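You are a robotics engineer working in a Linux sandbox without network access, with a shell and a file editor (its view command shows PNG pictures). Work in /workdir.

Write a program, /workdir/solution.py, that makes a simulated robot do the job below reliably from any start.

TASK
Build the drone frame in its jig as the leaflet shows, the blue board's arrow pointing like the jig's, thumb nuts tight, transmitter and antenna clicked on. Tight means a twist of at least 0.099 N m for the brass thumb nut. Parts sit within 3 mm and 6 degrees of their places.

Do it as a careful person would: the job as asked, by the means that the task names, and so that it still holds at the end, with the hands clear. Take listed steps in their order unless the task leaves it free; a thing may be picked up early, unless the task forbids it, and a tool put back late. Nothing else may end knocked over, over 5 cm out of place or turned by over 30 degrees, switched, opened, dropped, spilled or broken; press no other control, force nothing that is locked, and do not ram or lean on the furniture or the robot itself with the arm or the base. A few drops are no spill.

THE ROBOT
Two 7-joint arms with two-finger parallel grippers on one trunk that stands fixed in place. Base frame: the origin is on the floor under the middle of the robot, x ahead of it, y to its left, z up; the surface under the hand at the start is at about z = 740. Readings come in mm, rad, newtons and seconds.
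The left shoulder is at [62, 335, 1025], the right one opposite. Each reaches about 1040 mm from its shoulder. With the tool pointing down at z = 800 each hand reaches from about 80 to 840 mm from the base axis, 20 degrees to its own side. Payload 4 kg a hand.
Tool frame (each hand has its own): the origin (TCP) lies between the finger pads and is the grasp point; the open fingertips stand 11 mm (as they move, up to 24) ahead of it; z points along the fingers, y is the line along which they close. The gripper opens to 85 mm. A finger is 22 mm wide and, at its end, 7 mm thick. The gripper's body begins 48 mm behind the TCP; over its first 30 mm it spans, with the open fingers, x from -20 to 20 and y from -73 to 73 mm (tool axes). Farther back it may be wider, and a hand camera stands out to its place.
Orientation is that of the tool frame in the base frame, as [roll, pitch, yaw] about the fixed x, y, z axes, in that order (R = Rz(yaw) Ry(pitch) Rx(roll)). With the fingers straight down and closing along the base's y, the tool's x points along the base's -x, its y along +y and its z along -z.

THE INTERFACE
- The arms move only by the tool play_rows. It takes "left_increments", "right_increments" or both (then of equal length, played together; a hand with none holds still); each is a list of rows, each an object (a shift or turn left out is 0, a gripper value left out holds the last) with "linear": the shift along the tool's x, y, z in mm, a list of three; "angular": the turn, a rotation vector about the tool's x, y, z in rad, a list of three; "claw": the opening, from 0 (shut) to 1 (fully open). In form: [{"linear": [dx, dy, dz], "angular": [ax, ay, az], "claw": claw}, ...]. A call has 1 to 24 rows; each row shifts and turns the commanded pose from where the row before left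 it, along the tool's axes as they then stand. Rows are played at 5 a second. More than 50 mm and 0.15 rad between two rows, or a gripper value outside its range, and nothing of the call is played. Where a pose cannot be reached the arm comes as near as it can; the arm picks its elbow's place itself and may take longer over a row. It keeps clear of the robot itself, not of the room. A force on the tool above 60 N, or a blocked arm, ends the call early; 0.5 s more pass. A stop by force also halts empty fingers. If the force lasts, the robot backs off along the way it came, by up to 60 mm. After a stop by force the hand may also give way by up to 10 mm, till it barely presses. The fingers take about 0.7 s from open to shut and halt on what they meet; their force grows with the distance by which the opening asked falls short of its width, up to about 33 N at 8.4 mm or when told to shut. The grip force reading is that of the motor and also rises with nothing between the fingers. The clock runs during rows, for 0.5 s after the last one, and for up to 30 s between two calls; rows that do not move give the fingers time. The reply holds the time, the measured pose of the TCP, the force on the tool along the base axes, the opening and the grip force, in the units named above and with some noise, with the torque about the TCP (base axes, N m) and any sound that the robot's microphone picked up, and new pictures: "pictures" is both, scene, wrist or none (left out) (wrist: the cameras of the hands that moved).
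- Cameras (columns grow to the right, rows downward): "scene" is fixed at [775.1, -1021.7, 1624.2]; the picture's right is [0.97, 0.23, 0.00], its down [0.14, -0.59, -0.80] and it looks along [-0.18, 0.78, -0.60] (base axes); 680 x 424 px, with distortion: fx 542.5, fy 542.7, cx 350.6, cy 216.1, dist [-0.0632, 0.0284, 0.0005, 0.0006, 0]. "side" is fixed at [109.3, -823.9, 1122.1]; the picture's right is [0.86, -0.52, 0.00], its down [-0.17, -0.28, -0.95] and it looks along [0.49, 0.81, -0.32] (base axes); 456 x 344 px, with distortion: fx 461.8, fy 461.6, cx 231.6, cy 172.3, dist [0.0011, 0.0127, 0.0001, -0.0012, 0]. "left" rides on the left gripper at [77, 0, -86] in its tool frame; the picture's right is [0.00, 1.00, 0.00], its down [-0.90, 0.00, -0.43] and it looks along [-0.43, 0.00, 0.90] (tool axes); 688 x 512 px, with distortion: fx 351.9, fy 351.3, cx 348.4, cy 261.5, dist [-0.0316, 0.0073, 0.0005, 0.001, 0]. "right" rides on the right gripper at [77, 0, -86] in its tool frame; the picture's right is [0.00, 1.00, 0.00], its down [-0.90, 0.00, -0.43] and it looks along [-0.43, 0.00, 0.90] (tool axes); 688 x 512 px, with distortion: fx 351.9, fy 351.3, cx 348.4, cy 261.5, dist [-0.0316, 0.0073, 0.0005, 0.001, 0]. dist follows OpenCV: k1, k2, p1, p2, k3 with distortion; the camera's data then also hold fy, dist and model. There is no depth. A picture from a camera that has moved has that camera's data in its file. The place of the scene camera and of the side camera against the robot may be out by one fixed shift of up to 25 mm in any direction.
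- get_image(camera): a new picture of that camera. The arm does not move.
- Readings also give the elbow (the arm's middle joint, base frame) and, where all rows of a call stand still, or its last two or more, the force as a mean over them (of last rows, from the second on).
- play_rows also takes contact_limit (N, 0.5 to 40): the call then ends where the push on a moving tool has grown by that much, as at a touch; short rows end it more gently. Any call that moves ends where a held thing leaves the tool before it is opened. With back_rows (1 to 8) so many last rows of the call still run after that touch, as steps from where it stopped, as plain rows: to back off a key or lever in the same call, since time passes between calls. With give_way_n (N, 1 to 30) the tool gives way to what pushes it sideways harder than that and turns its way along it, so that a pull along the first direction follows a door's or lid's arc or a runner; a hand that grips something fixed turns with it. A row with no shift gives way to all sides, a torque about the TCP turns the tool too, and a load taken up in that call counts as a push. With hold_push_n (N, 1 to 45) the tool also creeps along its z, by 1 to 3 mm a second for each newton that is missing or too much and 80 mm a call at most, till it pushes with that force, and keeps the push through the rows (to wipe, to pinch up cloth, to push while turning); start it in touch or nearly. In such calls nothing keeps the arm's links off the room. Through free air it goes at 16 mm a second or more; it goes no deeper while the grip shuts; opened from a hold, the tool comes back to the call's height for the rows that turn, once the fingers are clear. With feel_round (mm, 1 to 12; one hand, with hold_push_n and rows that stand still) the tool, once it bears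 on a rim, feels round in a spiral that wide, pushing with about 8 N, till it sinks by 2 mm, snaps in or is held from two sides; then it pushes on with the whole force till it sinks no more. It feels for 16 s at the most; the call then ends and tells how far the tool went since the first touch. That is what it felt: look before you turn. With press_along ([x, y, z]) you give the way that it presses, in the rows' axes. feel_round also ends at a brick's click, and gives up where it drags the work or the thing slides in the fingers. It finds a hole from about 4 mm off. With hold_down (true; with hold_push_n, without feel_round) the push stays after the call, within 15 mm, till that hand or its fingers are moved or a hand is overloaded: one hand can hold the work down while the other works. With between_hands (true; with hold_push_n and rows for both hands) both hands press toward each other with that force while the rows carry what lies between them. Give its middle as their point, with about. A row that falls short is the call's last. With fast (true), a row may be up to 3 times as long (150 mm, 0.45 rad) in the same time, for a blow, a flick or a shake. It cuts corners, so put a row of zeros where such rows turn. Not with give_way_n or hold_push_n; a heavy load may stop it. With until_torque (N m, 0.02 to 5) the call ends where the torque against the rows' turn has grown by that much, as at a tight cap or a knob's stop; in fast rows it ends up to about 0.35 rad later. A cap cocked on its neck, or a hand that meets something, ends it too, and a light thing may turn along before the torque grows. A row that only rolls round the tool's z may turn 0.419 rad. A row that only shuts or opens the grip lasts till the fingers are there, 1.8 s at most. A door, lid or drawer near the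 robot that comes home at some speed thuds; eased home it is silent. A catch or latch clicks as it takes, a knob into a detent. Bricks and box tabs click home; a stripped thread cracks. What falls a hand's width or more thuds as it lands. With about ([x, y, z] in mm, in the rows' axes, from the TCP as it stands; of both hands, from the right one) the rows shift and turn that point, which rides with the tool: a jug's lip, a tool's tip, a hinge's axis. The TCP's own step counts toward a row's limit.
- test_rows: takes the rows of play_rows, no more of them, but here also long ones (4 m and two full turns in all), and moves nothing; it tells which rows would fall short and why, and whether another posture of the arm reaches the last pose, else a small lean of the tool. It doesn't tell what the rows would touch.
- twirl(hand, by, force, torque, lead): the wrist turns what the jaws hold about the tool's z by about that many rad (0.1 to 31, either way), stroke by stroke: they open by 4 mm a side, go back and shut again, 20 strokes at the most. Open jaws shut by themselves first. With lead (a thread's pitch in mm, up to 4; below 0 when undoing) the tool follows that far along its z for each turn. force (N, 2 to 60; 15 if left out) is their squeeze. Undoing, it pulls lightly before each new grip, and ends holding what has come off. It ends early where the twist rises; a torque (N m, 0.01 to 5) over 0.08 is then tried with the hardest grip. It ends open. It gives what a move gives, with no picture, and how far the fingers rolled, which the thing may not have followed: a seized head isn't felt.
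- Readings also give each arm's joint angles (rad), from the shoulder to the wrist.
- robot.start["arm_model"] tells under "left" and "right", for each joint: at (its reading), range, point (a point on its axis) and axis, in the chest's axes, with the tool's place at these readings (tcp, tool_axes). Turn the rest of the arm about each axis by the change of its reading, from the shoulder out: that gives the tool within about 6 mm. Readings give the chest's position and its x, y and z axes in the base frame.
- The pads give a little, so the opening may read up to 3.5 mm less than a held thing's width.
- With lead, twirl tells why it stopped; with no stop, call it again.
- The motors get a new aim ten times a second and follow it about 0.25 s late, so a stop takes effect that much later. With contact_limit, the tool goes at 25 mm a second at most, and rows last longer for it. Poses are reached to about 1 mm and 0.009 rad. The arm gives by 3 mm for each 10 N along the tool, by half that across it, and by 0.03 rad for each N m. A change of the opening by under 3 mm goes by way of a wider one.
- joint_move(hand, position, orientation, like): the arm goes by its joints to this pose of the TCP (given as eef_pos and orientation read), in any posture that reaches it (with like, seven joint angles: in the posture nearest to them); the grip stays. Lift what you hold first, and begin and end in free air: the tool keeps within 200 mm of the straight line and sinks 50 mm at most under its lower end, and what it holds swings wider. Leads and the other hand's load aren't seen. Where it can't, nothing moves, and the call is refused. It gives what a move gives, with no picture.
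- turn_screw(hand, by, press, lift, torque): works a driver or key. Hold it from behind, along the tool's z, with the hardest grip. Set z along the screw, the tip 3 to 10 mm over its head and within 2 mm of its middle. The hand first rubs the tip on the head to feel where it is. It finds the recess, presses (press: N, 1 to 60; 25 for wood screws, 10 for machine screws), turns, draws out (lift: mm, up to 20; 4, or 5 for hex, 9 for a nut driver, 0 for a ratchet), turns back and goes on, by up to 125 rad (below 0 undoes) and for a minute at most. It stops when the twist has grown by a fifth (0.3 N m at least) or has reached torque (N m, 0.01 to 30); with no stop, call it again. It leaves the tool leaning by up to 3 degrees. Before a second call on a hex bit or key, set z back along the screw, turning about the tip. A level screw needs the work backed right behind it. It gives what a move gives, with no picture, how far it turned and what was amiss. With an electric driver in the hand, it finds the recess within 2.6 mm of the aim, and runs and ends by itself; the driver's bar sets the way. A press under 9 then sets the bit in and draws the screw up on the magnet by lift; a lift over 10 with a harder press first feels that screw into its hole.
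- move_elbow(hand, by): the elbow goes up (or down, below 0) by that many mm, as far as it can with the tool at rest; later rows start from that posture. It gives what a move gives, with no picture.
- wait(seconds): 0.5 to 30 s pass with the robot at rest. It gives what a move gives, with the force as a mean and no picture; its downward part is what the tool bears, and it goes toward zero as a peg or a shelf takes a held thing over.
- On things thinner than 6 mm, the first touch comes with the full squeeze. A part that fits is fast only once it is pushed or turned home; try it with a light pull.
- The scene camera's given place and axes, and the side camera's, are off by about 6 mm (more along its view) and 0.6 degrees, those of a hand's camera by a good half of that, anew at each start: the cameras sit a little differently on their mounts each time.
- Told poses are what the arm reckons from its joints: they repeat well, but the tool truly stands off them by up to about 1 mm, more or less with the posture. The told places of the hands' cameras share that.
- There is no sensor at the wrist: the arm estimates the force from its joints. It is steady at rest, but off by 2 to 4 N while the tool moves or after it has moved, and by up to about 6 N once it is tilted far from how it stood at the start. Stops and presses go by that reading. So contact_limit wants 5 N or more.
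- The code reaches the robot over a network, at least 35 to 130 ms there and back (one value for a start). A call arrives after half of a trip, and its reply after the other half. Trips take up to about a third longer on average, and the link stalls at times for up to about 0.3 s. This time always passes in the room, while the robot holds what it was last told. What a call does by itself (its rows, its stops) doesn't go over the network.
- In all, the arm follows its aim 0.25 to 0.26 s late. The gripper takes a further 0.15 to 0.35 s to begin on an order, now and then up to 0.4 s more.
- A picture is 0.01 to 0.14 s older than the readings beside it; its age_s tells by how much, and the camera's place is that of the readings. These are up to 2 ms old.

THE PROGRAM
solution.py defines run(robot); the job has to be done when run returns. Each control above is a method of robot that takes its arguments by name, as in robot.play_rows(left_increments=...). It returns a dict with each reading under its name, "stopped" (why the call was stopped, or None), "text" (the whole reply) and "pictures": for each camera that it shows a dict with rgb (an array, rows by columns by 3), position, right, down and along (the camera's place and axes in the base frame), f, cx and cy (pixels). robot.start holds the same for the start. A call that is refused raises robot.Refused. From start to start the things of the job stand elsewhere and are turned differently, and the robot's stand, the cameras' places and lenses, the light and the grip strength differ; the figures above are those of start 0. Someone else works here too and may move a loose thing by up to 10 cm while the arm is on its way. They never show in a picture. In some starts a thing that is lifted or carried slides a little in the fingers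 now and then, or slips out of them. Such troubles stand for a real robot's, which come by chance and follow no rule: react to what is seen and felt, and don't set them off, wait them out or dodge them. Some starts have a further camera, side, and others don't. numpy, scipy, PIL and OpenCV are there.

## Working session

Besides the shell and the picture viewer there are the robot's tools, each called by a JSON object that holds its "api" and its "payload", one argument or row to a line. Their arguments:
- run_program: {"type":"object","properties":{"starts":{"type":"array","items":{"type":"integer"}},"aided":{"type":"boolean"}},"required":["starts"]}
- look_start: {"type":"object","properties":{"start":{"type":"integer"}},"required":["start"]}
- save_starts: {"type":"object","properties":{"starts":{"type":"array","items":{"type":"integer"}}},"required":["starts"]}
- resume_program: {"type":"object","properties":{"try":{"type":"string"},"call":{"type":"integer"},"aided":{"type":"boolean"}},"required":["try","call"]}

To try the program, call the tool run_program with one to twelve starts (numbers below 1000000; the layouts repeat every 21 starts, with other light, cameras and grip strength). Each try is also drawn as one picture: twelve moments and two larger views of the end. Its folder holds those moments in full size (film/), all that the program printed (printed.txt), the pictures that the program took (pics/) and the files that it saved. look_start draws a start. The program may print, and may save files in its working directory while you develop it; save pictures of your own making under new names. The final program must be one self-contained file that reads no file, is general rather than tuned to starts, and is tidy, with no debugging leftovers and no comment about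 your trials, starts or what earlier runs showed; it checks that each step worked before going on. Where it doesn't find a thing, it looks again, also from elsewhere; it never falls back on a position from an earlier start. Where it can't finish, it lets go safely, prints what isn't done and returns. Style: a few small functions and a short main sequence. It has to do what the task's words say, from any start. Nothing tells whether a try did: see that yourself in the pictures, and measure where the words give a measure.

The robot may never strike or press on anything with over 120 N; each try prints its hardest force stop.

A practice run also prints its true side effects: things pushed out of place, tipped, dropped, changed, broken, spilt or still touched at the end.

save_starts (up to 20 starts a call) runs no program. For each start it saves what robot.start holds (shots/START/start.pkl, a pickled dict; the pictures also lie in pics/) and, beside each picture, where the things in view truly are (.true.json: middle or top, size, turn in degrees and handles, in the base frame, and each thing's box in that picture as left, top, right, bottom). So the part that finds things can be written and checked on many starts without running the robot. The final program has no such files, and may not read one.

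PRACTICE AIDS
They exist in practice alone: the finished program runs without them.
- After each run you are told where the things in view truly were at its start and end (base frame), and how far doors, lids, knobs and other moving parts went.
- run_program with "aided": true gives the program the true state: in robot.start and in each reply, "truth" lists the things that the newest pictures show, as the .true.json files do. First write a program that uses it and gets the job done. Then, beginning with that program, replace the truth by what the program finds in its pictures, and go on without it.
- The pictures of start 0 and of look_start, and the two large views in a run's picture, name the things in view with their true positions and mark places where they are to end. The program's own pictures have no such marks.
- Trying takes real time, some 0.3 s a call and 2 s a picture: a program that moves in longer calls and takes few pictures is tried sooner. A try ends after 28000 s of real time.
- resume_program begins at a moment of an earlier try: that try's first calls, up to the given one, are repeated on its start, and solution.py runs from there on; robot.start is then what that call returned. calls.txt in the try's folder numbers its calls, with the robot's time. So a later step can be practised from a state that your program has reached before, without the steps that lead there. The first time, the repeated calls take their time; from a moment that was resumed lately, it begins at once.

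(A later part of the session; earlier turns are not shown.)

```bash
cd /workdir && cat src/c_vision.py src/d_finding.py
```

```text
# ---------------------------------------------------------------- measuring

class Guess:
    """A pose, with what was known of it before the newest pictures."""

    def __init__(self, place, shift, spin):
        self.expect(shift, spin, place)

    def expect(self, shift, spin, place=None, axes=np.eye(3)):
        """Takes the pose as known to within that shift along, and that spin about, the given axes."""
        self.pose = self.expected = self.pose if place is None else place
        self.doubt = np.kron(np.eye(2), axes) * np.r_[np.ones(3) * shift, np.ones(3) * spin]


class Thing(Guess):
    """A thing of some kind. Once it is built in, its seat is its pose in the jig."""

    def __init__(self, kind, place, shift=10.0, spin=0.2):
        super().__init__(place, shift, spin)
        self.kind, self.shape, self.seat = kind, SHAPES[kind], None

    @property
    def middle(self):
        return apply(self.pose, self.shape.middle)

    @property
    def skin(self):
        return apply(self.pose, self.shape.skin)

    def near(self, things, room=40):
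        middle, room = self.middle, room + self.shape.radius
        return [other for other in things if other is not self and norm(other.middle - middle) < other.shape.radius + room]


def camera_pose(picture):
    axes = np.transpose([picture[name] for name in ("right", "down", "along")])
    return pose(picture["position"], Rotation.from_matrix(axes).as_rotvec())


HUES = {"orange": (18, 11, 0.62), "brass": (45, 11, 0.42), "red": (356, 12, 0.55), "purple": (277, 22, 0.3),
        "blue": (220, 18, 0.48), "teal": (170, 20, 0.3), "wood": (29, 10, 0.25), "orange metal": (18, 11, 0.55)}
PAINTS = [*HUES, "black", "metal", "grey", "white", "hole", "edge", "faint"]


def paint_maps(rgb, lab):
    """Takes colours in which the table is (1, 1, 1)."""
    def over(values, limit, width):
        return np.clip((values - limit) / width + 0.5, 0, 1)

    hue, saturation, value = cv2.split(cv2.cvtColor(rgb, cv2.COLOR_RGB2HSV))
    maps = [over(-np.abs((hue - middle + 180) % 360 - 180), -half, 6) * over(saturation, least, 0.16)
            * over(value, 0.22, 0.1) for middle, half, least in HUES.values()]
    plain, filled = over(-saturation, -0.3, 0.16), cv2.morphologyEx(value, cv2.MORPH_CLOSE, np.ones((13, 13)))
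    slope = np.hypot(*(norm(cv2.Sobel(lab, cv2.CV_32F, *order)) for order in ((1, 0), (0, 1))))
    fine, coarse = (cv2.GaussianBlur(lab[..., 0], (0, 0), blur) for blur in (0.7, 2.5))
    contrast = np.sqrt(cv2.GaussianBlur((fine - coarse) ** 2, (0, 0), 2))
    maps += [over(-value, -0.58, 0.3) * over(-saturation * value, -0.14, 0.1), plain, plain * over(value, 0.55, 0.3),
             plain * over(value, 1.05, 0.5), over(1 - value / (filled + 0.01), 0.15, 0.3),
             cv2.GaussianBlur(over(slope, 20, 24), (0, 0), 1.2), over(contrast, 1.2, 1.6)]
    return np.uint8(100 * np.stack(maps, -1))


class View:
    """A hand camera's picture without its distortion."""

    def __init__(self, hand, picture):
        self.hand, self.fingers = hand, gripper(round(hand.gap), False)
        self.tool = camera_pose(picture) @ inverse(hand.mount)
        self.tool[:3, 3] = hand.tool[:3, 3]
        self.error = Guess(pose(), 0.05, 0.0003)
        self.focal, self.centre = np.array([picture["f"], picture["fy"]]), np.array([picture["cx"], picture["cy"]])
        lens = np.r_[np.c_[np.diag(self.focal), self.centre], [Z]]
        self.size = np.array(picture["rgb"].shape[1::-1])
        grid = cv2.initUndistortRectifyMap(lens, np.array(picture["dist"], float), None, lens, self.size, cv2.CV_32FC1)
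        self.rgb = cv2.remap(picture["rgb"], *grid, cv2.INTER_CUBIC)
        self.lab = cv2.GaussianBlur(cv2.cvtColor(self.rgb / np.float32(255), cv2.COLOR_RGB2Lab), (0, 0), 0.6)

    @cached_property
    def paints(self):
        """How much each pixel looks like each paint, from 0 to 100; the fingers' own pixels tell nothing."""
        maps = paint_maps(cv2.GaussianBlur(self.rgb / np.float32(self.hand.grey), (0, 0), 0.7), self.lab)
        coarse = np.stack(np.meshgrid(*(np.arange(1.5, side, 4) for side in self.size)), -1)
        back = inverse(self.tool)
        covered = hidden(self.fingers.solids, apply(back, self.spot(coarse.reshape(-1, 2), 0)),
                         apply(back, self.camera[:3, 3]))
        covered = cv2.dilate(np.uint8(covered).reshape(coarse.shape[:2]), np.ones((3, 3)))
        covered[[0, -1]] = covered[:, [0, -1]] = 1
        maps[cv2.resize(covered, self.size, interpolation=cv2.INTER_NEAREST) > 0] = 25
        return maps

    def paint_at(self, points, paint):
        pixels = (self.pixels(points) + 0.5).astype(int)
        index = np.ravel_multi_index((pixels[..., 1], pixels[..., 0]), self.size[::-1], "clip")
        return self.paints.take(index * len(PAINTS) + PAINTS.index(paint)) / 100

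    @property
    def camera(self):
        return self.tool @ self.hand.mount @ self.hand.mounting.pose @ self.error.pose

    def pixels(self, points):
        camera = self.camera
        local = camera[:3, :3].T @ (points.reshape(-1, 3).T - camera[:3, 3:])
        pixels = local[:2] / np.maximum(local[2], 1) * self.focal[:, None] + self.centre[:, None]
        return pixels.T.reshape(*points.shape[:-1], 2)

    def spot(self, pixels, height):
        """Where the rays through these pixels reach that height."""
        eye, pixels = self.camera[:3, 3], np.atleast_2d(pixels)
        rays = apply(self.camera, np.c_[(pixels - self.centre) / self.focal, np.ones(len(pixels))]) - eye
        return eye + rays * (height - eye[2]) / np.minimum(rays[:, 2:], -1e-3)

    def sees(self, points, things=()):
        eye = self.camera[:3, 3]
        seen, rays = (np.abs(self.pixels(points) - self.size / 2) < self.size / 2 - 8).all(1), unit(points - eye)
        for place, shape in [(self.tool, self.fingers)] + [(thing.pose, thing.shape) for thing in things]:
            middle = apply(place, shape.middle) - eye
            near = seen & ((rays @ middle) ** 2 > middle @ middle - shape.radius ** 2)
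            if near.any():
                back = inverse(place)
                seen[near] = ~hidden(shape.solids, apply(back, points[near]), apply(back, eye))
        return seen

    def edges(self, thing, others, reach):
        """The thing's visible edge points and, across each, the offset and clearness of the nearest edge seen."""
        rows = thing.shape.edges(apply(inverse(thing.pose), self.camera[:3, 3]))
        rows = rows[rows[:, 9] > 0]
        rows = rows[self.sees(apply(thing.pose, rows[:, :3] + 0.15 * rows[:, 6:9]), [thing, *others])]
        points = apply(thing.pose, rows[:, :3])
        pixels = self.pixels(points)
        along = unit(self.pixels(apply(thing.pose, rows[:, :3] + 0.1 * rows[:, 3:6])) - pixels)
        across = along[:, ::-1] * (1, -1)
        steps = np.arange(-reach - 1.5, reach + 1.6, 0.5)
        lines = pixels[:, None] + steps[:, None] * across[:, None]
        profile = sum(sample(self.lab, lines + k * along[:, None]) for k in (-1, 0, 1)) / 3
        slope = norm(profile[:, 2:] - profile[:, :-2])
        before, here, after, steps = slope[:, :-2], slope[:, 1:-1], slope[:, 2:], steps[2:-2]
        merit = (here >= before) * (here > after) * np.sqrt(here) * np.exp(-1.4 * (steps / reach) ** 2)
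        best = np.arange(len(rows)), merit.argmax(1)
        bend = np.minimum(before[best] - 2 * here[best] + after[best], -1e-6)
        offset = steps[best[1]] + np.clip((before[best] - after[best]) / bend, -1, 1) / 4
        return points, across, rows[:, 9], offset, (merit[best] > 0) * np.clip(here[best] / 4 - 0.2, 0, 1)

    def levers(self, points, across):
        """How the points move across their edges in the picture when they move in the room."""
        camera = self.camera
        local = apply(inverse(camera), points)
        flat = across * self.focal / local[:, 2:]
        return np.c_[flat, -(flat * local[:, :2]).sum(1) / local[:, 2]] @ camera[:3, :3].T


def sample(image, pixels):
    if not pixels.size:
        return np.zeros(pixels.shape[:2] + image.shape[2:])
    return cv2.remap(image, pixels.astype(np.float32, order="C"), None, cv2.INTER_CUBIC, borderMode=cv2.BORDER_REPLICATE)


def fit(body, views, others=(), reaches=(8, 5, 3, 2, 2)):
    """Moves a body of things as one, and the cameras as far as they are in doubt, until its edges lie on those seen."""
    guesses = [body[0], *(view.error for view in views), *dict.fromkeys(view.hand.mounting for view in views)]
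    slots = dict(zip(guesses, np.arange(6 * len(guesses)).reshape(-1, 6)))
    neighbours = {thing: thing.near(others) for thing in body}
    trust = block_diag(*(np.linalg.inv(guess.doubt @ guess.doubt.T) for guess in guesses))
    for reach in reaches:
        normal, pull = trust.copy(), trust @ np.concatenate([difference(g.expected, g.pose) for g in guesses])
        for view, thing in product(views, body):
            points, across, weight, offset, clearness = view.edges(thing, neighbours[thing], reach)
            levers, camera = view.levers(points, across), view.camera
            by_camera = -np.c_[levers @ camera[:3, :3], np.cross(points - camera[:3, 3], levers) @ camera[:3, :3]]
            rows = np.c_[levers, np.cross(points - body[0].pose[:3, 3], levers), by_camera, by_camera]
            weight = weight * clearness / (1 + (4 * offset / reach) ** 2)
            index = np.r_[slots[body[0]], slots[view.error], slots[view.hand.mounting]]
            normal[np.ix_(index, index)] += rows.T @ (rows * weight[:, None])
            pull[index] += rows.T @ (weight * offset)
        step, back = np.linalg.solve(normal, pull), inverse(body[0].pose)
        for guess in guesses:
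            guess.pose = nudged(guess.pose, step[slots[guess]])
        for thing in body[1:]:
            thing.pose = body[0].pose @ back @ thing.pose


def agreement(thing, views, others=()):
    """The share of the thing's visible edges that the pictures bear out."""
    found = [view.edges(thing, thing.near(others), 4)[2:] for view in views]
    weight, offset, clearness = np.hstack(found)
    return (weight * np.minimum(2 * clearness, 1) * np.exp(-offset ** 2 / 1.5)).sum() / (thing.shape.sharp * weight.sum() + 5)


# ---------------------------------------------------------------- finding

def table_colour(views):
    colours = np.vstack([view.rgb[:300:6, ::6].reshape(-1, 3) for view in views]).astype(float)
    plain = (np.ptp(colours, axis=1) < 0.3 * colours.max(1)) & (colours.max(1) > 0.6 * np.median(colours))
    return np.median(colours[plain], axis=0)


def table_edge(views, side):
    """How far to that side the table reaches."""
    for y in range(300, 700, 10):
        strip = np.array([(x, side * y, TABLE) for x in range(330, 1000, 10)])
        if (np.max([view.paint_at(strip, "grey") for view in views], 0) > 0.6).mean() < 0.1:
            break
    return y


# For each kind: the paint that gives it away, and the least and greatest half width of a patch of it.
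MARKS = {"jig": ("orange", 7, 17), "spacer": ("purple", 2.5, 9), "top plate": ("teal", 4, 24), "red board": ("red", 9, 30),
         "blue board": ("blue", 2.5, 24), "antenna": ("red", 4, 13), "nut": ("brass", 3, 12),
         "camera": ("orange", 3, 14), "orange arm": ("orange", 8, 20), "silver arm": ("orange", 1.2, 16),
         "middle plate": ("brass", 0.8, 4.5), "transmitter": ("brass", 0.8, 5), "bottom plate": ("black", 11, 45)}
STRAPS = ("black", 3, 9)


def seeds(kind, mark, view, known):
    """Spots where a thing of this kind may show the mark, but for those that belong to a known thing."""
    (paint, thinnest, thickest), eye = mark, view.camera[:3, 3]
    mask = cv2.morphologyEx(np.uint8(view.paints[..., PAINTS.index(paint)] > 35), cv2.MORPH_CLOSE, np.ones((7, 7)))
    depth = cv2.distanceTransform(mask, cv2.DIST_L2, 3)
    smooth = cv2.GaussianBlur(depth, (0, 0), 2)
    rows, columns = np.nonzero((smooth == cv2.dilate(smooth, np.ones((17, 17)))) & (depth > 0))
    spots = view.spot(np.c_[columns, rows], TABLE + 4 + SHAPES[kind].patches[paint][:, 2].mean())
    widths = depth[rows, columns] * apply(inverse(view.camera), spots)[:, 2] / view.focal[0]
    on_table = (spots[:, 0] > 200) & (spots[:, 0] < 1080) & (np.abs(spots[:, 1]) < view.hand.edge + 10)
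    spots = spots[(widths > thinnest) & (widths < thickest) & on_table]
    covers = [thing for thing in known if thing.kind not in ("jig", "top plate") and thing.seat is None]
    theirs = np.vstack([-1e4 * X] + [apply(thing.pose, thing.shape.patches.get(paint, np.zeros((0, 3)))) for thing in known])
    return [(paint, eye, spot) for spot in spots[view.sees(spots, covers)]
            if norm(np.cross(theirs - eye, unit(spot - eye))).min() > 4]


def resemblance(shape, places, views, paints=None):
    """For each pose, how well the pictures show the shape's paints and edges there."""
    shares = []
    for paint in paints or shape.patches:
        points = shape.patches[paint] @ places[:, :3, :3].transpose(0, 2, 1) + places[:, None, :3, 3]
        shares += [np.mean([view.paint_at(points, paint).mean(1) for view in views], 0)] * (1 + (paint == "edge"))
    return np.exp(np.log(np.add(shares, 0.05)).mean(0))


def shaken(shape, places, spread):
    count = len(places)
    size = spread * RANDOM.uniform(0.2, 1.3, (count, 1)) * np.where(RANDOM.random((count, 1)) < 0.5, 1, (1, 1, 0, 0, 0, 1))
    step = RANDOM.normal(size=(count, 6)) * size
    out = places.copy()
    out[:, :3, :3] = Rotation.from_rotvec(step[:, 3:] / shape.radius).as_matrix() @ places[:, :3, :3]
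    out[:, :3, 3] += step[:, :3] + (places[:, :3, :3] - out[:, :3, :3]) @ shape.middle
    return out


def lowest(shape, places):
    return places[..., 2, 3] + (places[..., 2, :3] @ shape.skin[::3].T).min(-1)


def search(shape, seed, floors, leans, views, trials):
    """For each lean, the pose that fits the pictures best of those with the seed's paint on its ray; the best first."""
    (paint, eye, spot), count, brood = seed, trials * len(leans), 20
    angles = np.c_[RANDOM.uniform(-np.pi, np.pi, count), np.repeat(leans, trials), RANDOM.uniform(-np.pi, np.pi, count)]
    toppled = min(leans) > 0.7
    if toppled and shape.radius > 60:
        angles[:, 0] = np.pi * (angles[:, 0] > 0) + RANDOM.normal(0, 0.25, count)
    places = np.tile(pose(), (count, 1, 1))
    places[:, :3, :3] = Rotation.from_euler("zxz", angles).as_matrix()
    heights = TABLE + RANDOM.choice(floors, count) - lowest(shape, places)
    marks = np.einsum("nij,nj->ni", places[:, :3, :3], RANDOM.choice(shape.patches[paint], count))
    places[:, :3, 3] = eye + np.outer(heights + marks[:, 2] - eye[2], spot - eye) / (spot - eye)[2] - marks
    for size in np.geomspace(2 + shape.radius / 8, 0.7, 14):
        scores = resemblance(shape, places, views, (paint, "edge") * toppled) * (lowest(shape, places) > TABLE - 5)
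        scores = (scores * (places[:, 2, 2] + 12) / 13).reshape(len(leans), -1)
        best = places.reshape(len(leans), -1, 4, 4)[np.arange(len(leans)), scores.argmax(1)]
        if scores.max() < 0.3 - size / 100:
            return []
        places = shaken(shape, np.repeat(best, brood, 0), size)
        places[::brood] = best
    return [best[k] for k in np.argsort(-scores.max(1)) if scores[k].max() > max(0.34, 0.9 * scores.max())]


def showing(thing, paint, views, others):
    """How much the pictures show the paint at each visible point where the thing has it."""
    points, covers = apply(thing.pose, thing.shape.patches[paint]), [thing, *thing.near(others)]
    return np.concatenate([view.paint_at(points[view.sees(points, covers)], paint) for view in views])


def likeness(thing, views, others=()):
    """From 0 to 1: how well the pictures show this thing at its pose, as far as nothing hides it."""
    shares = [np.r_[showing(thing, paint, views, others), 0, 1].mean() for paint in thing.shape.patches]
    return agreement(thing, views, others) * np.exp(np.log(shares).mean())


def absent(thing, view, others):
    """Tells whether the thing's telling paint and its edges are missing where the picture should show them."""
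    seen = showing(thing, MARKS[thing.kind][0], [view], others)
    return len(seen) > 14 and seen.mean() < 0.06 and agreement(thing, [view], others) < 0.15


def refit(thing, views, others=()):
    """Fits a thing from its expected pose, and from the likeliest of many within its doubt. Tells its likeness."""
    starts, results = [thing.expected], []
    for best in np.zeros((2, 6)):
        for size, count in ((1, 200), (0.5, 80), (0.25, 60)):
            steps = np.r_[[best], best + size * RANDOM.normal(size=(count, 6))]
            places = np.array([nudged(thing.expected, thing.doubt @ step) for step in steps])
            best = steps[np.argmax(resemblance(thing.shape, places, views) - norm(steps) / 100)]
        starts.append(nudged(thing.expected, thing.doubt @ best))
    for thing.pose in starts:
        fit([thing], views, others, (7, 5, 3, 2, 2))
        strain = norm(np.linalg.solve(thing.doubt, difference(thing.pose, thing.expected)))
        results.append((likeness(thing, views, others) - strain / 100, thing.pose))
    score, thing.pose = max(results, key=lambda result: result[0])
    fit([thing], views, others, (3, 2))
    return score


def oriented(thing, views, others=()):
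    """Of the poses that look nearly alike, the one that fits best; in doubt, the right way up."""
    flips = [turn(Z * np.pi * k / 2) for k in np.arange(4 / WAYS.get(thing.kind, 1))] + [thing.shape.flip]
    rivals = [Thing(thing.kind, thing.pose @ flip, 8, 3 / thing.shape.radius) for flip in flips]
    doubt = 0.05 if thing.kind in (*ARMS, "nut", "antenna") else 1
    return max(rivals, key=lambda rival: likeness(rival, views, others) - doubt * (tilt(rival.pose) > 2))


def candidates(kind, seed, views, known, thorough):
    """Things that may be at a seed, with their scores. A thorough search also tries them toppled in every way."""
    shape, spot = SHAPES[kind], seed[2]
    views = sorted((view for view in views if view.sees(spot[None])[0]),
                   key=lambda view: norm(view.camera[:3, 3] - spot) + 200 * (view.hand.shoulder[1] * spot[1] < 0))[:4]
    floors = [0, 0, 9, 11, BED, *{thing.seat[2, 3] + thing.shape.solids[0, 6] for thing in known
                                  if thing.seat is not None and norm(thing.middle - spot) < thing.shape.radius + 50}]
    leans = [0, 0, 0, 0, 0.1, 0.25] + ([0.8, 1.57] if shape.radius < 38 else [0.2, 0.3])
    places = search(shape, seed, floors, leans, views[:3], 125)[:1]
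    for leans in ([0, 0.1, 0.2, 0.3, 0.4, 0.5, 0.65], [0.8, 1.2, 1.57, 1.57, 1.57, 2, 2.4, 2.4, 3]) * thorough:
        places += search(shape, seed, floors, leans, views[:3], 400)[:2]
    for place in places:
        thing = oriented(Thing(kind, place), views[:3], known)
        fit([thing], views, known, (8, 6, 4, 3, 2, 2))
        yield scored(thing, views, known)


def scored(thing, views, known):
    """The thing the right way round, after its score: less if it is toppled or seen only once, none for the other kind of arm."""
    thing = oriented(thing, views[:3], known)
    score = likeness(thing, views, known)
    if thing.kind in ARMS:
        bell = showing(Thing("orange arm", thing.pose), "orange metal", views, known)
        score *= ((bell - 0.4).sum() > 0) == (thing.kind == "orange arm")
    trace("candidate", thing, score, len(views))
    return score * (max(thing.pose[2, 2], 0) + 6) / 7 * (1 if len(views) > 1 else 0.7), thing


def detect(kind, count, views, known, hints=()):
    """Up to so many things of this kind besides the known things. Hints are poses to try first, and to search round."""
    found = []
    for thing in (Thing(kind, place, 2, 1.5 / SHAPES[kind].radius) for place in hints):
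        if near := [view for view in views if view.sees(thing.middle[None])[0]][-4:]:
            refit(thing, near, known)
            found.append(scored(thing, near, known))
    paint, thinnest, _ = MARKS[kind]
    for mark in [MARKS[kind]] + ([(paint, thinnest / 3, thinnest)] + [STRAPS] * (kind in ARMS)) * bool(hints):
        queue, tried = [seed for view in views for seed in seeds(kind, mark, view, known)], []
        for seed in sorted(queue, key=lambda seed: sum(norm(seed[2] - hint[:3, 3]) for hint in hints[:1])):
            sure = distinct([thing for score, thing in found if score > 0.55 - 0.1 * bool(hints and tried)], known)
            if len(sure) < count and clearance(seed[2][None], sure)[0] > min(SHAPES[kind].radius / 5, 7) \
                    and all(norm(seed[2] - spot) > 3 + 2 * mark[1] for spot in tried):
                tried.append(seed[2])
                found += candidates(kind, seed, views, known, bool(hints) and len(tried) < 9)
    return distinct([thing for score, thing in sorted(found, key=lambda pair: -pair[0]) if score > 0.25], known)[:count]


def distinct(things, known):
    """Those of the things that rest on something and don't stick in a known or an earlier one."""
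    kept = []
    for thing in things:
        skin = thing.skin
        room, height = clearance(skin, [*known, *kept]), skin[:, 2].min() - TABLE
        if height > -8 and (height < 45 or room.min() < 5) and (room < -0.7).mean() < 0.4 \
                and all(norm(thing.middle - other.middle) > 0.6 * thing.shape.radius
                        for other in [*known, *kept] if abs(other.shape.radius - thing.shape.radius) < 1):
            kept.append(thing)
    return kept


def find_leaflet(jig, views):
    places = np.array([jig.pose @ pose((x, y, 0), Z * yaw) @ turn(X * np.pi / 3)
                       for x, y, yaw in product(range(-200, 201, 7), range(125, 260, 5), np.linspace(-0.14, 0.14, 9))])
    views = [view for view in views if view.sees(apply(jig.pose, [(0, 230, 60)]))[0]]
    return Thing("leaflet", places[resemblance(SHAPES["leaflet"], places, views).argmax()])


def clearance(points, things):
    """Each point's distance from the nearest of the things."""
    return np.min([np.full(len(points), 99.0)] + [distance(thing.shape.solids, apply(inverse(thing.pose), points))
                   for thing in things if norm(points - thing.middle).min() < thing.shape.radius + 30], axis=0)
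```

```bash
cd /workdir && cat t_maze.py t_visc.py && cat p_sep_028.py
```

```text
import numpy as np, heapq, sys
def cols(hx,h=2.3):
    out=[(0,0,42-h,28)]
    for s in (1,-1):
        out+=[(s*(hx+42+h)/2,0,(hx-42-h)/2,28),(s*42,0,h,21-h),(s*42,(49+h)/2,h,(7-h)/2),(s*42,-(49+h)/2,h,(7-h)/2)]
    return out
M=np.array(cols(79)+[(a*15.25,b*15.25,1.8,1.8) for a in(1,-1) for b in (1,-1)]+[(-66,10,1.3,1.3),(-66,-10,1.3,1.3)])
T=np.array(cols(52)+[(0,0,26,18)])
mask=np.ones((len(M),len(T)),bool); mask[9:,:9]=False
def pen(x,y,w):
    c,s=np.cos(w),np.sin(w); C,S=abs(c),abs(s)
    tx=x+c*T[:,0]-s*T[:,1]; ty=y+s*T[:,0]+c*T[:,1]
    dx=tx-M[:,:1]; dy=ty-M[:,1:2]
    a,b=M[:,2:3],M[:,3:4]; p,q=T[:,2],T[:,3]
    return np.minimum(np.minimum(a+C*p+S*q-abs(dx),b+S*p+C*q-abs(dy)),np.minimum(p+C*a+S*b-abs(c*dx+s*dy),q+S*a+C*b-abs(-s*dx+c*dy)))
L={1:(33,10,79),2:(-54,-22,72),5:(48,-12,167),7:(40,6,95),10:(-27,-42,83),16:(16,14,7),17:(-24,37,129),18:(46,8,168),19:(-79,-9,47),20:(-5,-9,73)}
if __name__=="__main__":
  for n,(x,y,w) in L.items():
    S={}
    def st(k):
        if k not in S: S[k]=(pen(x+2*k[0],y+2*k[1],np.radians(w+3*k[2]))>0.3)&mask
        return S[k]
    q=[(0,(0,0,0))]; done=set(); res=None
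    while q and len(done)<40000:
        d,k=heapq.heappop(q)
        if k in done: continue
        done.add(k); a=st(k)
        if not a[:9,9].any(): res=(d,k); break
        for m in [(i,j,l) for i in(-1,0,1) for j in(-1,0,1) for l in(-1,0,1) if i or j or l]:
            k2=(k[0]+m[0],k[1]+m[1],k[2]+m[2])
            if k2 not in done and not (st(k2)&~a).any(): heapq.heappush(q,(d+np.sqrt(4*m[0]**2+4*m[1]**2+3.2*m[2]**2),k2))
    a=st((0,0,0))
    print(n,'pairs plate',a[:9,:9].sum(),'pad',a[:9,9].sum(),'pins',a[9:,9].sum(),res and (round(res[0]),2*res[1][0],2*res[1][1],3*res[1][2]),len(done))
from t_maze import *
import cv2
def rect(b,x=0,y=0,w=0):
    p=b[:2]+np.array([(1,1),(-1,1),(-1,-1),(1,-1)])*b[2:]; c,s=np.cos(w),np.sin(w)
    return np.float32(p@np.array([[c,s],[-s,c]])+(x,y))
def contacts(x,y,w):
    a=(pen(x,y,w)>0.3)&mask; out=[]; pad=[]
    for i,j in zip(*np.nonzero(a)):
        if i>=9: P=M[i:i+1,:2]
        else:
            ar,P=cv2.intersectConvexConvex(rect(M[i]),rect(T[j],x,y,w))
            if P is None: continue
            P=P.reshape(-1,2)
        out.append(P); pad+=[(j==9)+(i>=9)]*len(P)
    return np.vstack(out),np.array(pad)
if __name__=="__main__":
  for n,(x,y,w) in L.items():
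    P,k=contacts(x,y,np.radians(w)); c=P.mean(0)
    A=np.c_[np.ones(len(P)),P-(x,y)]; h=np.linalg.lstsq(A,np.where(k==0,2.0,np.where(k==1,0,1.7)),rcond=None)[0]
    print(n,len(P),(k==1).sum(),c.round(),'sum r2',int(((P-c)**2).sum()),'r',np.sqrt(((P-c)**2).sum(1).mean()).round(),'z',h[0].round(2),'tilt',np.degrees(h[1:]).round(1))


def fresh_bench(robot):
    import glob
    for f in glob.glob("/workdir/runs/018_start*/state00.pkl"):
        L = {k: p for k, p, _ in _pk.load(open(f, "rb"))["loose"]}
        T = {t["name"]: t for t in robot.start["truth"]}
        if norm(L["top plate"][:2, 3] - T["top plate"]["centre"][:2]) < 4:
            b = resume_bench(robot, f.split("/")[-2], 0)
            for h in b.hands:
                h.claw = 1.0
            return b
def tell(robot, what, *hands):
    T = {t["name"]: t for t in robot.get_image(camera="scene")["truth"]}
    try:
        m, t = T["middle plate"], T["top plate"]
        rel = apply(turn(-Z * np.radians(m["yaw"])), np.subtract(t["centre"], m["centre"]))
        s = f"rel {rel.round().tolist()} yaw {t['yaw']-m['yaw']:.0f} tilt {m['tilt']},{t['tilt']} foot {m['foot_top_z'][0]:.0f},{t['foot_top_z'][0]:.0f}"
    except KeyError:
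        s = "unseen"
    r = hands[0].reply
    trace("EXP", what, s, *[f"F{r[h.side+'_wrist_force']} T{r[h.side+'_wrist_torque']} g{r[h.side+'_finger_gap']}" for h in hands])
def run(robot):
    bench = fresh_bench(robot)
    while not bench.built:
        try:
            if bench.astray:
                free_hands(bench); bench.find_again(bench.astray[0])
            advance(bench)
        except Failed as e:
            trace("TROUBLE", e)
    mid, top = (next(p for p in bench.loose if p.kind == k) for k in ("middle plate", "top plate"))
    rel = inverse(mid.pose) @ top.pose
    studs = np.c_[CORNERS * STUD, [BED + 9] * 4]
    seats = [seat_at(*2 * STUD * shift, 7, yaw) @ inverse(rel) for shift in ((1, 0), (-1, 0), (0, 1), (0, -1)) for yaw in LENGTHWISE]
    room = [distance(mid.shape.solids, apply(inverse(seat), studs)).min() for seat in seats]
    seats = [seat for seat, r in zip(seats, room) if r > max(room) - 0.5 and (bench.frame @ seat @ rel)[1, 3] > bench.frame[1, 3]]
    pad = apply(rel, [(x, y, 0) for x in range(-25, 26, 2) for y in range(-17, 18, 2)])
    global DETOUR
    DETOUR = 60
    far = -np.sign(rel[0, 3])
    HOLDS["middle plate"] = [(-far * PIN, 0, LENGTHWISE, 34.4, 3.2, 21, 0)]
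    for _ in range(4):
        try:
            plan = pick(bench, mid, [raised(s, 6) for s in seats]); break
        except Failed as e:
            trace("TROUBLE", e); free_hands(bench)
    a = plan.hand
    hook = raised(plan.seat, -5) @ rel
    trace("EXP", "hook", hook, max(room), plan.grip.pose)
    a.travel(raised(bench.frame @ plan.seat, 48) @ inverse(a.hold))
    for attempt in range(4):
        for count in range(3):
            view = a.look(); top.pose = mid.pose @ rel; bench.measure(view); measure_held(a, view)
            top.expect((1, 1, 0.3), (0.003, 0.003, 0.02), mid.pose @ rel); s = refit(top, [view], [mid]); rel = inverse(mid.pose) @ top.pose
            goal = raised(bench.frame @ hook, 45.5)
            trace("off", difference(goal, top.pose), s, rel)
            a.move(goal @ inverse(a.hold @ rel), within=0.25)
        a.lower(9)
        view = a.look(); before = a.hold; measure_held(a, view)
        tipped = abs(difference(a.hold, before)[4])
        trace("EXP", "tipped", tipped)
        if tipped < 0.02:
            break
        a.move(raised(a.aim, 12))
    else:
        return
    short = a.lower(40)
    tell(robot, f"lowered {short:.1f}", a)
    over = pad[plan_distance(mid.shape.solids[:1], *pad.T[:2]) < 0].mean(0)
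    centre, home = apply(mid.pose, over), a.aim
    def free(w):
        return distance(mid.shape.solids[:1], apply(inverse(pose(centre, Z * w) @ pose(-centre) @ mid.pose) @ bench.frame, studs) * (1, 1, 0) + Z).min()
    sign = 1 if free(0.3) > free(-0.3) else -1
    side = sign * unit(np.cross(Z, a.tool[:3, 3] - centre))
    a.held = None
    def state(what):
        r = a.reply; F, T = np.array(r[a.side + "_wrist_force"]), np.array(r[a.side + "_wrist_torque"])
        tr = {t["name"]: t for t in robot.get_image(camera="scene")["truth"]}
        m, t = tr["middle plate"], tr["top plate"]
        p = apply(turn(-Z * np.radians(m["yaw"])), np.subtract(t["centre"], m["centre"]))
        trace("EXP", what, f"t{m['tilt']},{t['tilt']},{tr['bottom plate']['tilt']} z{t['centre'][2]:.0f} F{norm(F):.0f} g{a.gap}", r["stopped"] or "")
        return t["yaw"] - m["yaw"], norm(F), abs(T[2])
    hold = a.hold
    def see(what):
        nonlocal rel, hold
        view = View(a, robot.get_image(camera=a.side)["pictures"][a.side])
        best = []
        for pitch in (0, 0.04, -0.04):
            mid.expect((2, 1, 2), (0.05, 0.06, 0.05), view.tool @ turn(Y * pitch) @ hold, view.tool[:3, :3])
            best.append((refit(mid, [view]), mid.pose))
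        s1, mid.pose = max(best, key=lambda b: b[0]); hold = inverse(view.tool) @ mid.pose
        top.expect((2, 2, 0.1), (0.003, 0.003, 0.06), mid.pose @ rel); s2 = refit(top, [view], [mid]); rel = inverse(mid.pose) @ top.pose
        state(f"{what} V {rel[0,3]:.1f},{rel[1,3]:.1f} y{np.degrees(np.arctan2(rel[1,0], rel[0,0])):.1f} ({s1:.1f},{s2:.1f})")
    way = -np.sign(rel[1, 3]) * mid.pose[:3, 1]
    goal = a.tool
    def step(by):
        g = nudged(a.aim, by)
        a.play(a.line(g) + [g] * 2); a.aim = g
        return not a.reply["stopped"]
    b = next(h for h in bench.hands if h is not a)
    end = np.sign(bench.frame[1, 0] * b.shoulder[1])
    spot = apply(bench.frame, (end * 68, 0, BED + 3))
    if norm((spot - a.tool[:3, 3])[:2]) < 140:
        trace("EXP", "hands too near"); return
    press = upright(spot + 2 * Z, b.azimuth(spot), 0.25 * end * bench.frame[:3, 1]) @ pose(-Z * fingertip(0))
    b.open(0); b.travel(raised(press, 10)); b.lower(14); b.move(raised(b.aim, -4))
    trace("EXP", "holding", b.force)
    def bear(force, count):
        for _ in range(count):
            err = difference(goal, a.tool); err[:3] -= way * (err[:3] @ way)
            lack = force + a.force @ way
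            if abs(lack) < 2.5 and norm(err * (1, 1, 1, 100, 100, 100)) < 1.5:
                break
            if abs(a.gap - 34.2) > 2 or norm(a.tool[:3, 3] - goal[:3, 3]) > 25 or norm(a.aim[:3, 3] - a.tool[:3, 3]) > 36:
                return False
            if not step(0.5 * err + np.r_[way * np.clip(lack / 2.2, -4, 4), 0, 0, 0]):
                a.aim = a.tool
                return False
        return True
    see("start")
    for k in range(12):
        if not bear(20 if k < 3 else 31, 8 if k in (0, 3) else 1):
            trace("EXP", "aborted", a.reply["stopped"]); break
        a.note(robot.wait(seconds=15))
        see(f"{a.reply['time']:.0f} d{(a.tool[:3, 3] - goal[:3, 3]) @ way:.1f}")
    a.play(a.line(a.tool, 8))
    p = robot.get_image(camera=a.side)["pictures"][a.side]; trace("picture", a, p)
```

```bash
cd /workdir && W=170 ./ex 027 2>/dev/null | grep -A40 154 | head -60; cat ex; ls runs | tail -30
```

```text
== runs/027_start154
73.6 hook [84.00 0.00 32.00 y0.0 t0,0] 17.32 [15.25 0.00 26.64 y0.0 l-0,-0]
92.8 tipped 0.00
97.7 lowered -0.1 rel [40,4,-11] yaw -85 tilt 1,0 foot 775,774 F[0.5,-0.6,2.5] T[-0.05,0.06,0.16] g34.1
97.7 start V 39.7,5.6 y-85.0 (0.4,0.7) t1,0,0 z777 F3 g34.1 
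109.7 stopped at 2.48 stopped in row 3 (left hand): the arm was blocked (hand on something outside); the commanded pose is now the measured one
119.7 stopped at 2.57 stopped in row 3 (left hand): the arm was blocked (hand on something outside); the commanded pose is now the measured one
130.3 192/100 V 39.7,9.6 y-90.2 (0.4,0.6) t5,5,6 z776 F31 g34.3 
195.7 257/165 V 39.8,11.2 y-91.4 (0.4,0.6) t6,6,10 z780 F30 g34.3 
260.1 321/222 V 40,11.5 y-91.0 (0.4,0.6) t6,6,10 z779 F34 g34.3 
260.1 383/278 V 40.1,11.5 y-90.8 (0.4,0.6) t6,6,11 z779 F35 g34.3 
260.1 445/333 V 40.2,11.6 y-90.8 (0.4,0.6) t6,6,11 z779 F33 g34.8 
449.7 511/398 V 40.5,12.4 y-88.8 (0.2,0.2) t21,21,43 z790 F26 g37.2 
515.3 stopped at 1.47 stopped in row 3 (left hand): the force on the tool passed its limit at 60 N (the readings are from after the stop); the commanded pose is now the m
== runs/027_start157
61.3 hook [84.00 0.00 32.00 y-0.0 t0,-0] 53.38 [-15.25 0.00 26.64 y180.0 l0,-0]
90.6 tipped 0.00
95.4 lowered -0.7 rel [-27,-41,-11] yaw 83 tilt 2,1 foot 775,773 F[-0.8,-0.2,-0.2] T[0,-0.16,0.16] g34.1
95.4 start V -27.8,-41.5 y83.2 (0.5,0.5) t2,1,0 z776 F1 g34.1 
113.1 174/73 V -32.2,-39.5 y82.9 (0,0.1) t6,9,11 z767 F1 g3.6 
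185.8 247/146 V -32.7,-35.8 y81.1 (0.1,0.1) t2,3,23 z765 F1 g3.6 
259.6 321/213 V -31.6,-31.4 y81.6 (0.1,0.1) t4,3,22 z767 F2 g3.6 
332.0 393/288 V -31.2,-30.6 y82.2 (0.1,0.1) t4,3,19 z769 F2 g3.6 
404.6 466/355 V -29.2,-25.5 y84.3 (0.1,0.2) t4,3,18 z772 F2 g3.6 
477.1 538/422 V -29.5,-25.9 y84.8 (0.1,0.2) t5,3,15 z778 F2 g3.6 
553.1 614/497 V -29.5,-26.6 y85.4 (0.1,0.2) t5,4,13 z788 F1 g3.6 
627.6 689/567 V -29.6,-26.7 y85.5 (0.1,0.3) t6,4,7 z802 F1 g3.6 
707.8 769/640 V -29.8,-27.0 y86.1 (0.1,0.3) t6,5,16 z854 F2 g3.6 
797.8 859/728 V -29,-26.2 y85.4 (0.1,0.3) t6,5,16 z1135 F2 g3.6 
884.0 945/825 V -30.2,-27.3 y83.9 (0.1,0.2) t11,14,16 z985 F2 g3.6 
956.5 1018/878 V -30.4,-28.1 y84.3 (0.1,0.3) t10,13,16 z977 F3 g3.6 
== runs/027_start167
19.6 TROUBLE the nut is not where it was
116.1 hook [84.00 0.00 32.00 y-0.0 t-0,-0] 14.76 [-15.25 0.00 26.64 y180.0 l0,-0]
139.7 tipped 0.00
144.6 lowered -0.5 rel [-5,-9,-11] yaw 73 tilt 0,0 foot 775,774 F[1.4,0.1,0.3] T[-0.16,0.24,0.03] g34.0
144.6 start V -4.7,-9.0 y73.3 (0.5,0.6) t0,0,0 z776 F1 g34.0 
162.9 stopped at -0.48 stopped in row 3 (left hand): the arm was blocked (hand on something outside); the commanded pose is now the measured one
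175.7 237/92 V -4.9,-8.3 y73.9 (0.1,0.1) t32,32,64 z771 F15 g9.2 
249.0 310/152 V -5.2,-4.1 y81.5 (0.1,0.1) t30,30,64 z770 F13 g9.2 
322.7 384/211 V -5.8,-5.3 y82.0 (0.1,0.1) t30,30,64 z770 F7 g9.2 
#!/bin/bash
for d in runs/$1_start*; do echo == $d; grep -E "EXP|TROUBLE" $d/log.txt | sed -E 's/ q\[[^]]*\]//; s/, /,/g; s/\.0([],])/\1/g; s/EXP //; s/^ +//' | cut -c1-${W:-130}; done
021_start157
021_start165
022_start149
022_start154
022_start157
022_start165
023_start154
023_start157
023_start165
024_start148
024_start149
024_start154
024_start157
024_start166
024_start167
025_start149
025_start157
025_start166
025_start167
026_start154
026_start157
026_start167
027_start154
027_start157
027_start167
028_start154
028_start157
029_start154
029_start157
029_start165
```

```bash
cd /workdir && ls runs/027_start154/pics | head -40; W=150 ./ex 026 | head -50; sed -n '/def see/,$p' p_sep_026.py
```

```text
000_left.json
000_left.png
000_right.json
000_right.png
000_scene.json
000_scene.png
000_side.json
000_side.png
007_left.json
007_left.png
010_left.json
010_left.png
021_left.json
021_left.png
029_left.json
029_left.png
033_left.json
033_left.png
043_left.json
043_left.png
046_left.json
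046_left.png
055_left.json
055_left.png
058_left.json
058_left.png
062_left.json
062_left.png
071_left.json
071_left.png
082_left.json
082_left.png
086_left.json
086_left.png
090_left.json
090_left.png
093_scene.json
093_scene.png
094_left.json
094_left.png
== runs/026_start154
16.3 TROUBLE the blue board is not where it was
79.9 hook [84.00 0.00 32.00 y0.0 t0,0] 17.32 [-62.00 0.00 16.06 y0.0 l-0,-0]
107.2 tipped 0.00
112.1 lowered 0.2 rel [40,5,-10] yaw -85 tilt 0,1 foot 774,773 F[1.4,-0.4,1] T[-0.14,0.28,0.2] g56.4
112.1 start V 39.6,5.8 y-84.9 (0.6,0.7) rel 40,5 y-85 t0,1 F2 T0.2 M0.2 g56.4 
117.6 loaded V 39.6,5.8 y-84.9 (0.6,0.7) rel 40,6 y-85 t1,2 F15 T-1.7 M-3.1 g55.9 
117.6 held 18 V 39.6,5.8 y-85.4 (0.6,0.7) rel 40,6 y-85 t1,2 F14 T-1.4 M-2.7 g56.4 
117.6 held 18 V 39.7,5.9 y-85.9 (0.6,0.7) rel 40,6 y-86 t0,2 F14 T-1.2 M-2.4 g56.4 
161.8 held 21 V 39.7,5.9 y-86.4 (0.6,0.7) rel 40,6 y-86 t1,2 F17 T-1.6 M-3.1 g56.4 
161.8 held 21 V 39.7,5.9 y-86.8 (0.6,0.7) rel 40,6 y-87 t1,2 F13 T-1.0 M-2.2 g56.4 
205.3 held 24 V 39.8,6.0 y-87.0 (0.6,0.7) rel 40,7 y-87 t1,2 F9 T0.7 M-0.1 g56.4 
234.7 held 45 V 39.8,6.0 y-87.1 (0.6,0.7) rel 40,5 y-87 t3,3 F15 T0.4 M-0.5 g55.9 
234.7 held 45 V 39.9,6.0 y-87.3 (0.6,0.7) rel 40,6 y-87 t3,4 F15 T0.4 M-0.6 g55.9 
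234.7 held 45 V 39.9,6.0 y-87.4 (0.6,0.6) rel 40,6 y-87 t3,4 F16 T0.5 M-0.5 g55.9 
299.8 end V 39.9,6.0 y-87.4 (0.6,0.7) rel 41,6 y-88 t2,2 F2 T0.4 M0.4 g55.9 
== runs/026_start157
61.2 hook [84.00 0.00 32.00 y-0.0 t0,-0] 53.38 [41.00 0.00 16.06 y180.0 l0,-0]
81.7 tipped 0.00
86.4 lowered -0.4 rel [-28,-42,-11] yaw 83 tilt 2,1 foot 774,773 F[-0.8,0.1,-0.9] T[0.07,-0.26,0.16] g55.9
86.4 start V -27.2,-42.0 y83.1 (0.5,0.6) rel -28,-42 y83 t2,1 F1 T0.2 M0.1 g55.9 
91.6 loaded V -27.2,-41.9 y83.3 (0.5,0.5) rel -27,-42 y83 t4,3 F18 T1.7 M3.0 g56.4 
91.6 held 18 V -26.9,-41.9 y83.7 (0.6,0.5) rel -26,-41 y84 t3,2 F15 T1.4 M2.5 g56.4 
114.5 held 21 V -26.6,-41.9 y84.3 (0.5,0.6) rel -27,-41 y84 t4,3 F16 T1.4 M2.7 g56.9 
114.5 held 21 V -26.4,-41.9 y84.7 (0.5,0.6) rel -27,-42 y85 t4,3 F16 T1.2 M2.4 g56.9 
157.7 held 24 V -26.4,-42.0 y84.7 (0.5,0.6) rel -26,-42 y-275 t4,3 F12 T-0.4 M0.5 g56.4 
186.8 held 45 V -26.4,-42.0 y84.7 (0.5,0.6) rel -26,-41 y-275 t3,3 F2 T0.2 M0.2 g55.9 
186.8 held 45 V -26.4,-42.1 y84.7 (0.5,0.6) rel -26,-41 y-275 t3,3 F1 T0.1 M0.1 g55.9 
186.8 held 45 V -26.5,-42.1 y84.7 (0.5,0.6) rel -26,-41 y-275 t3,2 F1 T0.1 M0.1 g55.9 
186.8 held 45 V -26.5,-42.1 y84.6 (0.5,0.6) rel -26,-41 y-275 t3,2 F1 T-0.0 M-0.0 g55.9 
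272.5 end V -26.5,-42.1 y84.7 (0.5,0.7) rel -27,-41 y84 t3,2 F1 T-0.0 M-0.0 g55.9 
== runs/026_start167
19.4 TROUBLE the nut is not where it was
98.0 hook [84.00 0.00 32.00 y-0.0 t-0,-0] 14.76 [68.00 0.00 16.06 y180.0 l0,-0]
120.2 tipped 0.00
125.1 lowered 0.0 rel [-5,-9,-11] yaw 73 tilt 1,0 foot 777,775 F[-0.5,0.7,-0.6] T[-0.27,-0.01,0.03] g56.0
125.1 start V -4.8,-9.1 y73.2 (0.5,0.6) rel -5,-9 y73 t1,0 F1 T0.0 M-0.0 g56.0 
130.8 loaded V -4.7,-9.1 y73.4 (0.5,0.5) rel -4,-9 y73 t2,2 F16 T1.4 M2.6 g56.5 
130.8 held 18 V -4.6,-9.1 y73.8 (0.5,0.5) rel -5,-9 y73 t2,1 F14 T1.3 M2.3 g56.5 
154.0 held 21 V -4.5,-9.2 y74.3 (0.5,0.5) rel -5,-8 y74 t2,1 F16 T1.3 M2.5 g56.5 
176.4 held 24 V -4.4,-9.2 y74.6 (0.5,0.5) rel -4,-8 y74 t2,2 F14 T0.2 M1.2 g56.8 
202.5 held 36 V -4.2,-9.3 y75.1 (0.5,0.5) rel -5,-9 y75 t2,2 F23 T0.8 M2.5 g56.8 
224.9 held 39 V -4,-9.3 y75.4 (0.5,0.5) rel -4,-9 y75 t3,3 F26 T0.7 M2.5 g56.8 
224.9 held 39 V -3.8,-9.3 y75.8 (0.5,0.5) rel -4,-9 y75 t3,3 F25 T0.5 M2.3 g56.8 
268.7 held 42 V -3.6,-9.3 y76.3 (0.5,0.5) rel -4,-9 y77 t3,3 F26 T0.8 M2.9 g56.8 
268.7 held 42 V -3.5,-9.3 y76.7 (0.5,0.5) rel -3,-9 y77 t4,4 F25 T0.7 M2.7 g56.8 
312.8 end V -3.4,-9.3 y76.7 (0.5,0.6) rel -5,-9 y77 t3,3 F5 T-0.9 M-0.9 g56.0 
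    def see(what):
        nonlocal rel, hold
        view = View(a, robot.get_image(camera=a.side)["pictures"][a.side])
        best = []
        for pitch in (0, 0.04, -0.04):
            mid.expect((2, 1, 2), (0.05, 0.06, 0.05), view.tool @ turn(Y * pitch) @ hold, view.tool[:3, :3])
            best.append((refit(mid, [view]), mid.pose))
        s1, mid.pose = max(best, key=lambda b: b[0]); hold = inverse(view.tool) @ mid.pose
        top.expect((2, 2, 0.1), (0.003, 0.003, 0.06), mid.pose @ rel); s2 = refit(top, [view], [mid]); rel = inverse(mid.pose) @ top.pose
        state(f"{what} V {rel[0,3]:.1f},{rel[1,3]:.1f} y{np.degrees(np.arctan2(rel[1,0], rel[0,0])):.1f} ({s1:.1f},{s2:.1f})")
    def moment():
        r = a.reply; F, T = np.array(r[a.side + "_wrist_force"]), np.array(r[a.side + "_wrist_torque"])
        return abs((T + np.cross(a.tool[:3, 3] - centre, F) / 1000)[2])
    def go(swing):
        g = nudged(home, np.r_[side * swing, Z * sign * swing / 130])
        a.play(a.line(g) + [g] * 2); a.aim = g
    see("start")
    swing = 6
    for k in range(8):
        while moment() < 2.5 and swing < 45 and not a.reply["stopped"]:
            swing += 3; go(swing)
        if a.reply["stopped"]: break
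        if k == 0: see("loaded")
        a.note(robot.wait(seconds=20))
        see(f"held {swing}")
    go(0); see("end")
```

```bash
cd /workdir && ls runs/027_start154/pics | grep left.png | tail -16 | tr '\n' ' '; python - <<'E'
import cv2,glob,numpy as np
fs=sorted(glob.glob('/workdir/runs/027_start154/pics/*_left.png'))
fs=[f for f in fs if int(f.split('/')[-1][:3])>=94][:4]
print(fs)
im=[cv2.imread(f) for f in fs]
cv2.imwrite('/workdir/view/a.png',np.vstack([np.hstack(im[:2]),np.hstack(im[2:])]))
E
grep -n "" runs/027_start154/log.txt | sed -n '/start V/,/192\/100/p' | sed -E 's/ q\[[^]]*\]//' | cut -c1-190
```

```text
046_left.png 055_left.png 058_left.png 062_left.png 071_left.png 082_left.png 086_left.png 090_left.png 094_left.png 131_left.png 140_left.png 148_left.png 154_left.png 160_left.png 169_left.png 174_left.png ['/workdir/runs/027_start154/pics/094_left.png', '/workdir/runs/027_start154/pics/131_left.png', '/workdir/runs/027_start154/pics/140_left.png', '/workdir/runs/027_start154/pics/148_left.png']
120:   97.7 EXP start V 39.7,5.6 y-85.0 (0.4,0.7) t1,0,0 z777 F3 g34.1 
121:   99.7    . l 3  [613.10 11.90 802.50 y-4.8 l-0.6,0.1] e(1.07 3.68 0.02 0.30 0.25 0.22) g34.1 F[1.5, 3.9, 2.4]  
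122:  100.9    . l 3  [612.90 11.40 801.60 y-4.6 l-0.1,-0.2] e(1.49 8.14 -1.02 0.89 0.15 0.60) g34.1 F[0.3, 8.0, 3.4]  
123:  102.0    . l 3  [613.40 10.80 802.70 y-4.6 l0.1,-0.0] e(2.51 12.50 -0.69 1.53 0.26 0.97) g34.1 F[-0.6, 12.6, 3.1]  
124:  103.2    . l 3  [613.30 10.30 803.10 y-4.7 l0.2,-0.2] e(3.31 16.94 -0.30 2.21 0.15 1.22) g34.1 F[0.3, 18.6, 5.2]  
125:  104.4    . l 3  [613.50 9.90 803.20 y-4.6 l-0.0,0.0] e(4.38 21.49 0.06 2.63 0.30 1.61) g34.1 F[-0.4, 24.0, 5.1]  
126:  105.6    . l 3  [613.40 9.70 802.20 y-4.8 l0.2,-0.3] e(5.31 26.22 -0.61 3.33 0.06 1.76) g34.1 F[-2.3, 30.5, 7.3]  
127:  106.8    . l 3  [613.60 9.40 802.40 y-5.0 l0.1,-0.3] e(6.48 30.85 -0.78 3.86 -0.07 1.78) g34.1 F[-3.4, 34.3, 7.4]  
128:  108.0    . l 3  [614.10 8.80 803.50 y-5.1 l0.5,-0.3] e(8.11 35.16 0.09 4.82 -0.24 1.75) g34.3 F[-5.0, 37.4, 9.2]  
129:  109.7    . l 3  [614.20 10.60 801.90 y-5.4 l0.8,-0.2] e(9.72 41.85 -0.98 5.96 -0.31 1.46) g34.8 F[-1.3, 2.6, -0.4] stopped in row 3 (left hand): the arm was blocked (hand on something 
130:  109.7 EXP stopped at 2.48 stopped in row 3 (left hand): the arm was blocked (hand on something outside); the commanded pose is now the measured one
131:  110.9    . l 3  [614.30 10.20 803.00 y-5.1 l0.5,-0.4] e(1.57 4.48 0.53 0.74 -0.30 0.09) g34.8 F[-1.1, 8.7, 1.6]  {'stops so far': 1}
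132:  112.1    . l 3  [614.30 9.80 803.20 y-4.8 l0.2,-0.0] e(3.14 8.96 0.92 1.32 -0.10 0.38) g34.8 F[1.4, 12.3, 3.4]  {'stops so far': 1}
133:  113.3    . l 3  [614.40 8.90 803.70 y-4.7 l0.1,-0.2] e(4.83 12.94 1.75 1.85 -0.20 0.70) g34.8 F[-1.4, 16.5, 5.7]  {'stops so far': 1}
134:  114.4    . l 3  [613.60 9.00 803.50 y-4.8 l-0.1,-0.3] e(5.74 17.91 2.23 2.22 -0.35 0.87) g34.8 F[1.8, 21.5, 8.5]  {'stops so far': 1}
135:  115.6    . l 3  [613.70 8.90 802.70 y-4.9 l0.1,0.1] e(7.00 22.74 1.96 2.88 -0.09 0.94) g34.8 F[0.1, 29.5, 7.4]  {'stops so far': 1}
136:  116.8    . l 3  [613.60 8.60 802.60 y-4.8 l0.3,-0.3] e(8.13 27.35 1.83 3.65 -0.35 1.20) g34.8 F[-1.5, 32.3, 8.5]  {'stops so far': 1}
137:  118.0    . l 3  [613.50 8.20 802.80 y-5.0 l0.4,-0.2] e(9.17 31.44 1.93 4.44 -0.39 1.22) g34.8 F[-2.1, 32.2, 9.3]  {'stops so far': 1}
138:  119.7    . l 3  [613.90 10.20 801.70 y-5.2 l0.8,-0.5] e(10.68 38.02 0.87 5.64 -0.74 1.09) g34.8 F[-0.3, 2.6, -0.8] stopped in row 3 (left hand): the arm was blocked (hand on something 
139:  119.7 EXP stopped at 2.57 stopped in row 3 (left hand): the arm was blocked (hand on something outside); the commanded pose is now the measured one
140:  120.8    . l 3  [614.10 9.80 802.80 y-5.1 l0.4,-0.3] e(1.49 4.49 0.38 0.63 -0.04 0.04) g34.8 F[0.3, 6.2, 0.1]  {'stops so far': 2}
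141:  122.0    . l 3  [613.80 9.00 804.00 y-4.7 l0.4,-0.3] e(2.64 8.58 1.63 1.45 -0.21 0.44) g34.8 F[1.4, 11.7, 3.5]  {'stops so far': 2}
142:  123.2    . l 3  [613.90 8.80 803.50 y-4.6 l0.3,-0.1] e(4.03 13.30 2.02 2.15 -0.18 0.84) g34.8 F[-0.5, 19.6, 6.4]  {'stops so far': 2}
143:  124.4    . l 3  [613.80 8.50 803.70 y-4.6 l0.2,-0.2] e(5.31 17.90 2.75 2.75 -0.30 1.20) g34.8 F[2.5, 24.9, 7.0]  {'stops so far': 2}
144:  125.6    . l 3  [613.50 9.00 802.90 y-4.9 l-0.4,-0.1] e(6.26 22.44 2.63 2.82 -0.24 1.22) g34.8 F[0.2, 29.5, 8.8]  {'stops so far': 2}
145:  126.8    . l 3  [613.40 8.50 802.70 y-4.8 l-0.2,-0.1] e(6.98 24.02 2.58 3.24 -0.23 1.45) g34.8 F[1.7, 31.4, 9.1]  {'stops so far': 2}
146:  128.0    . l 3  [612.80 8.40 802.40 y-5.3 l-0.3,0.0] e(7.09 25.09 2.30 3.50 -0.12 1.19) g34.8 F[0.6, 31.5, 7.0]  {'stops so far': 2}
147:  129.1    . l 3  [613.00 8.40 802.20 y-4.9 l-0.7,-0.2] e(7.58 26.28 1.90 3.36 -0.25 1.48) g34.8 F[1.7, 31.2, 6.8]  {'stops so far': 2}
148:  130.3    . l 3  [612.80 8.40 801.50 y-4.9 l-0.5,-0.4] e(7.82 27.54 0.87 3.57 -0.47 1.59) g34.8 F[2.0, 32.1, 6.6]  {'stops so far': 2}
149:  130.3 EXP 192/100 V 39.7,9.6 y-90.2 (0.4,0.6) t5,5,6 z776 F31 g34.3 
```

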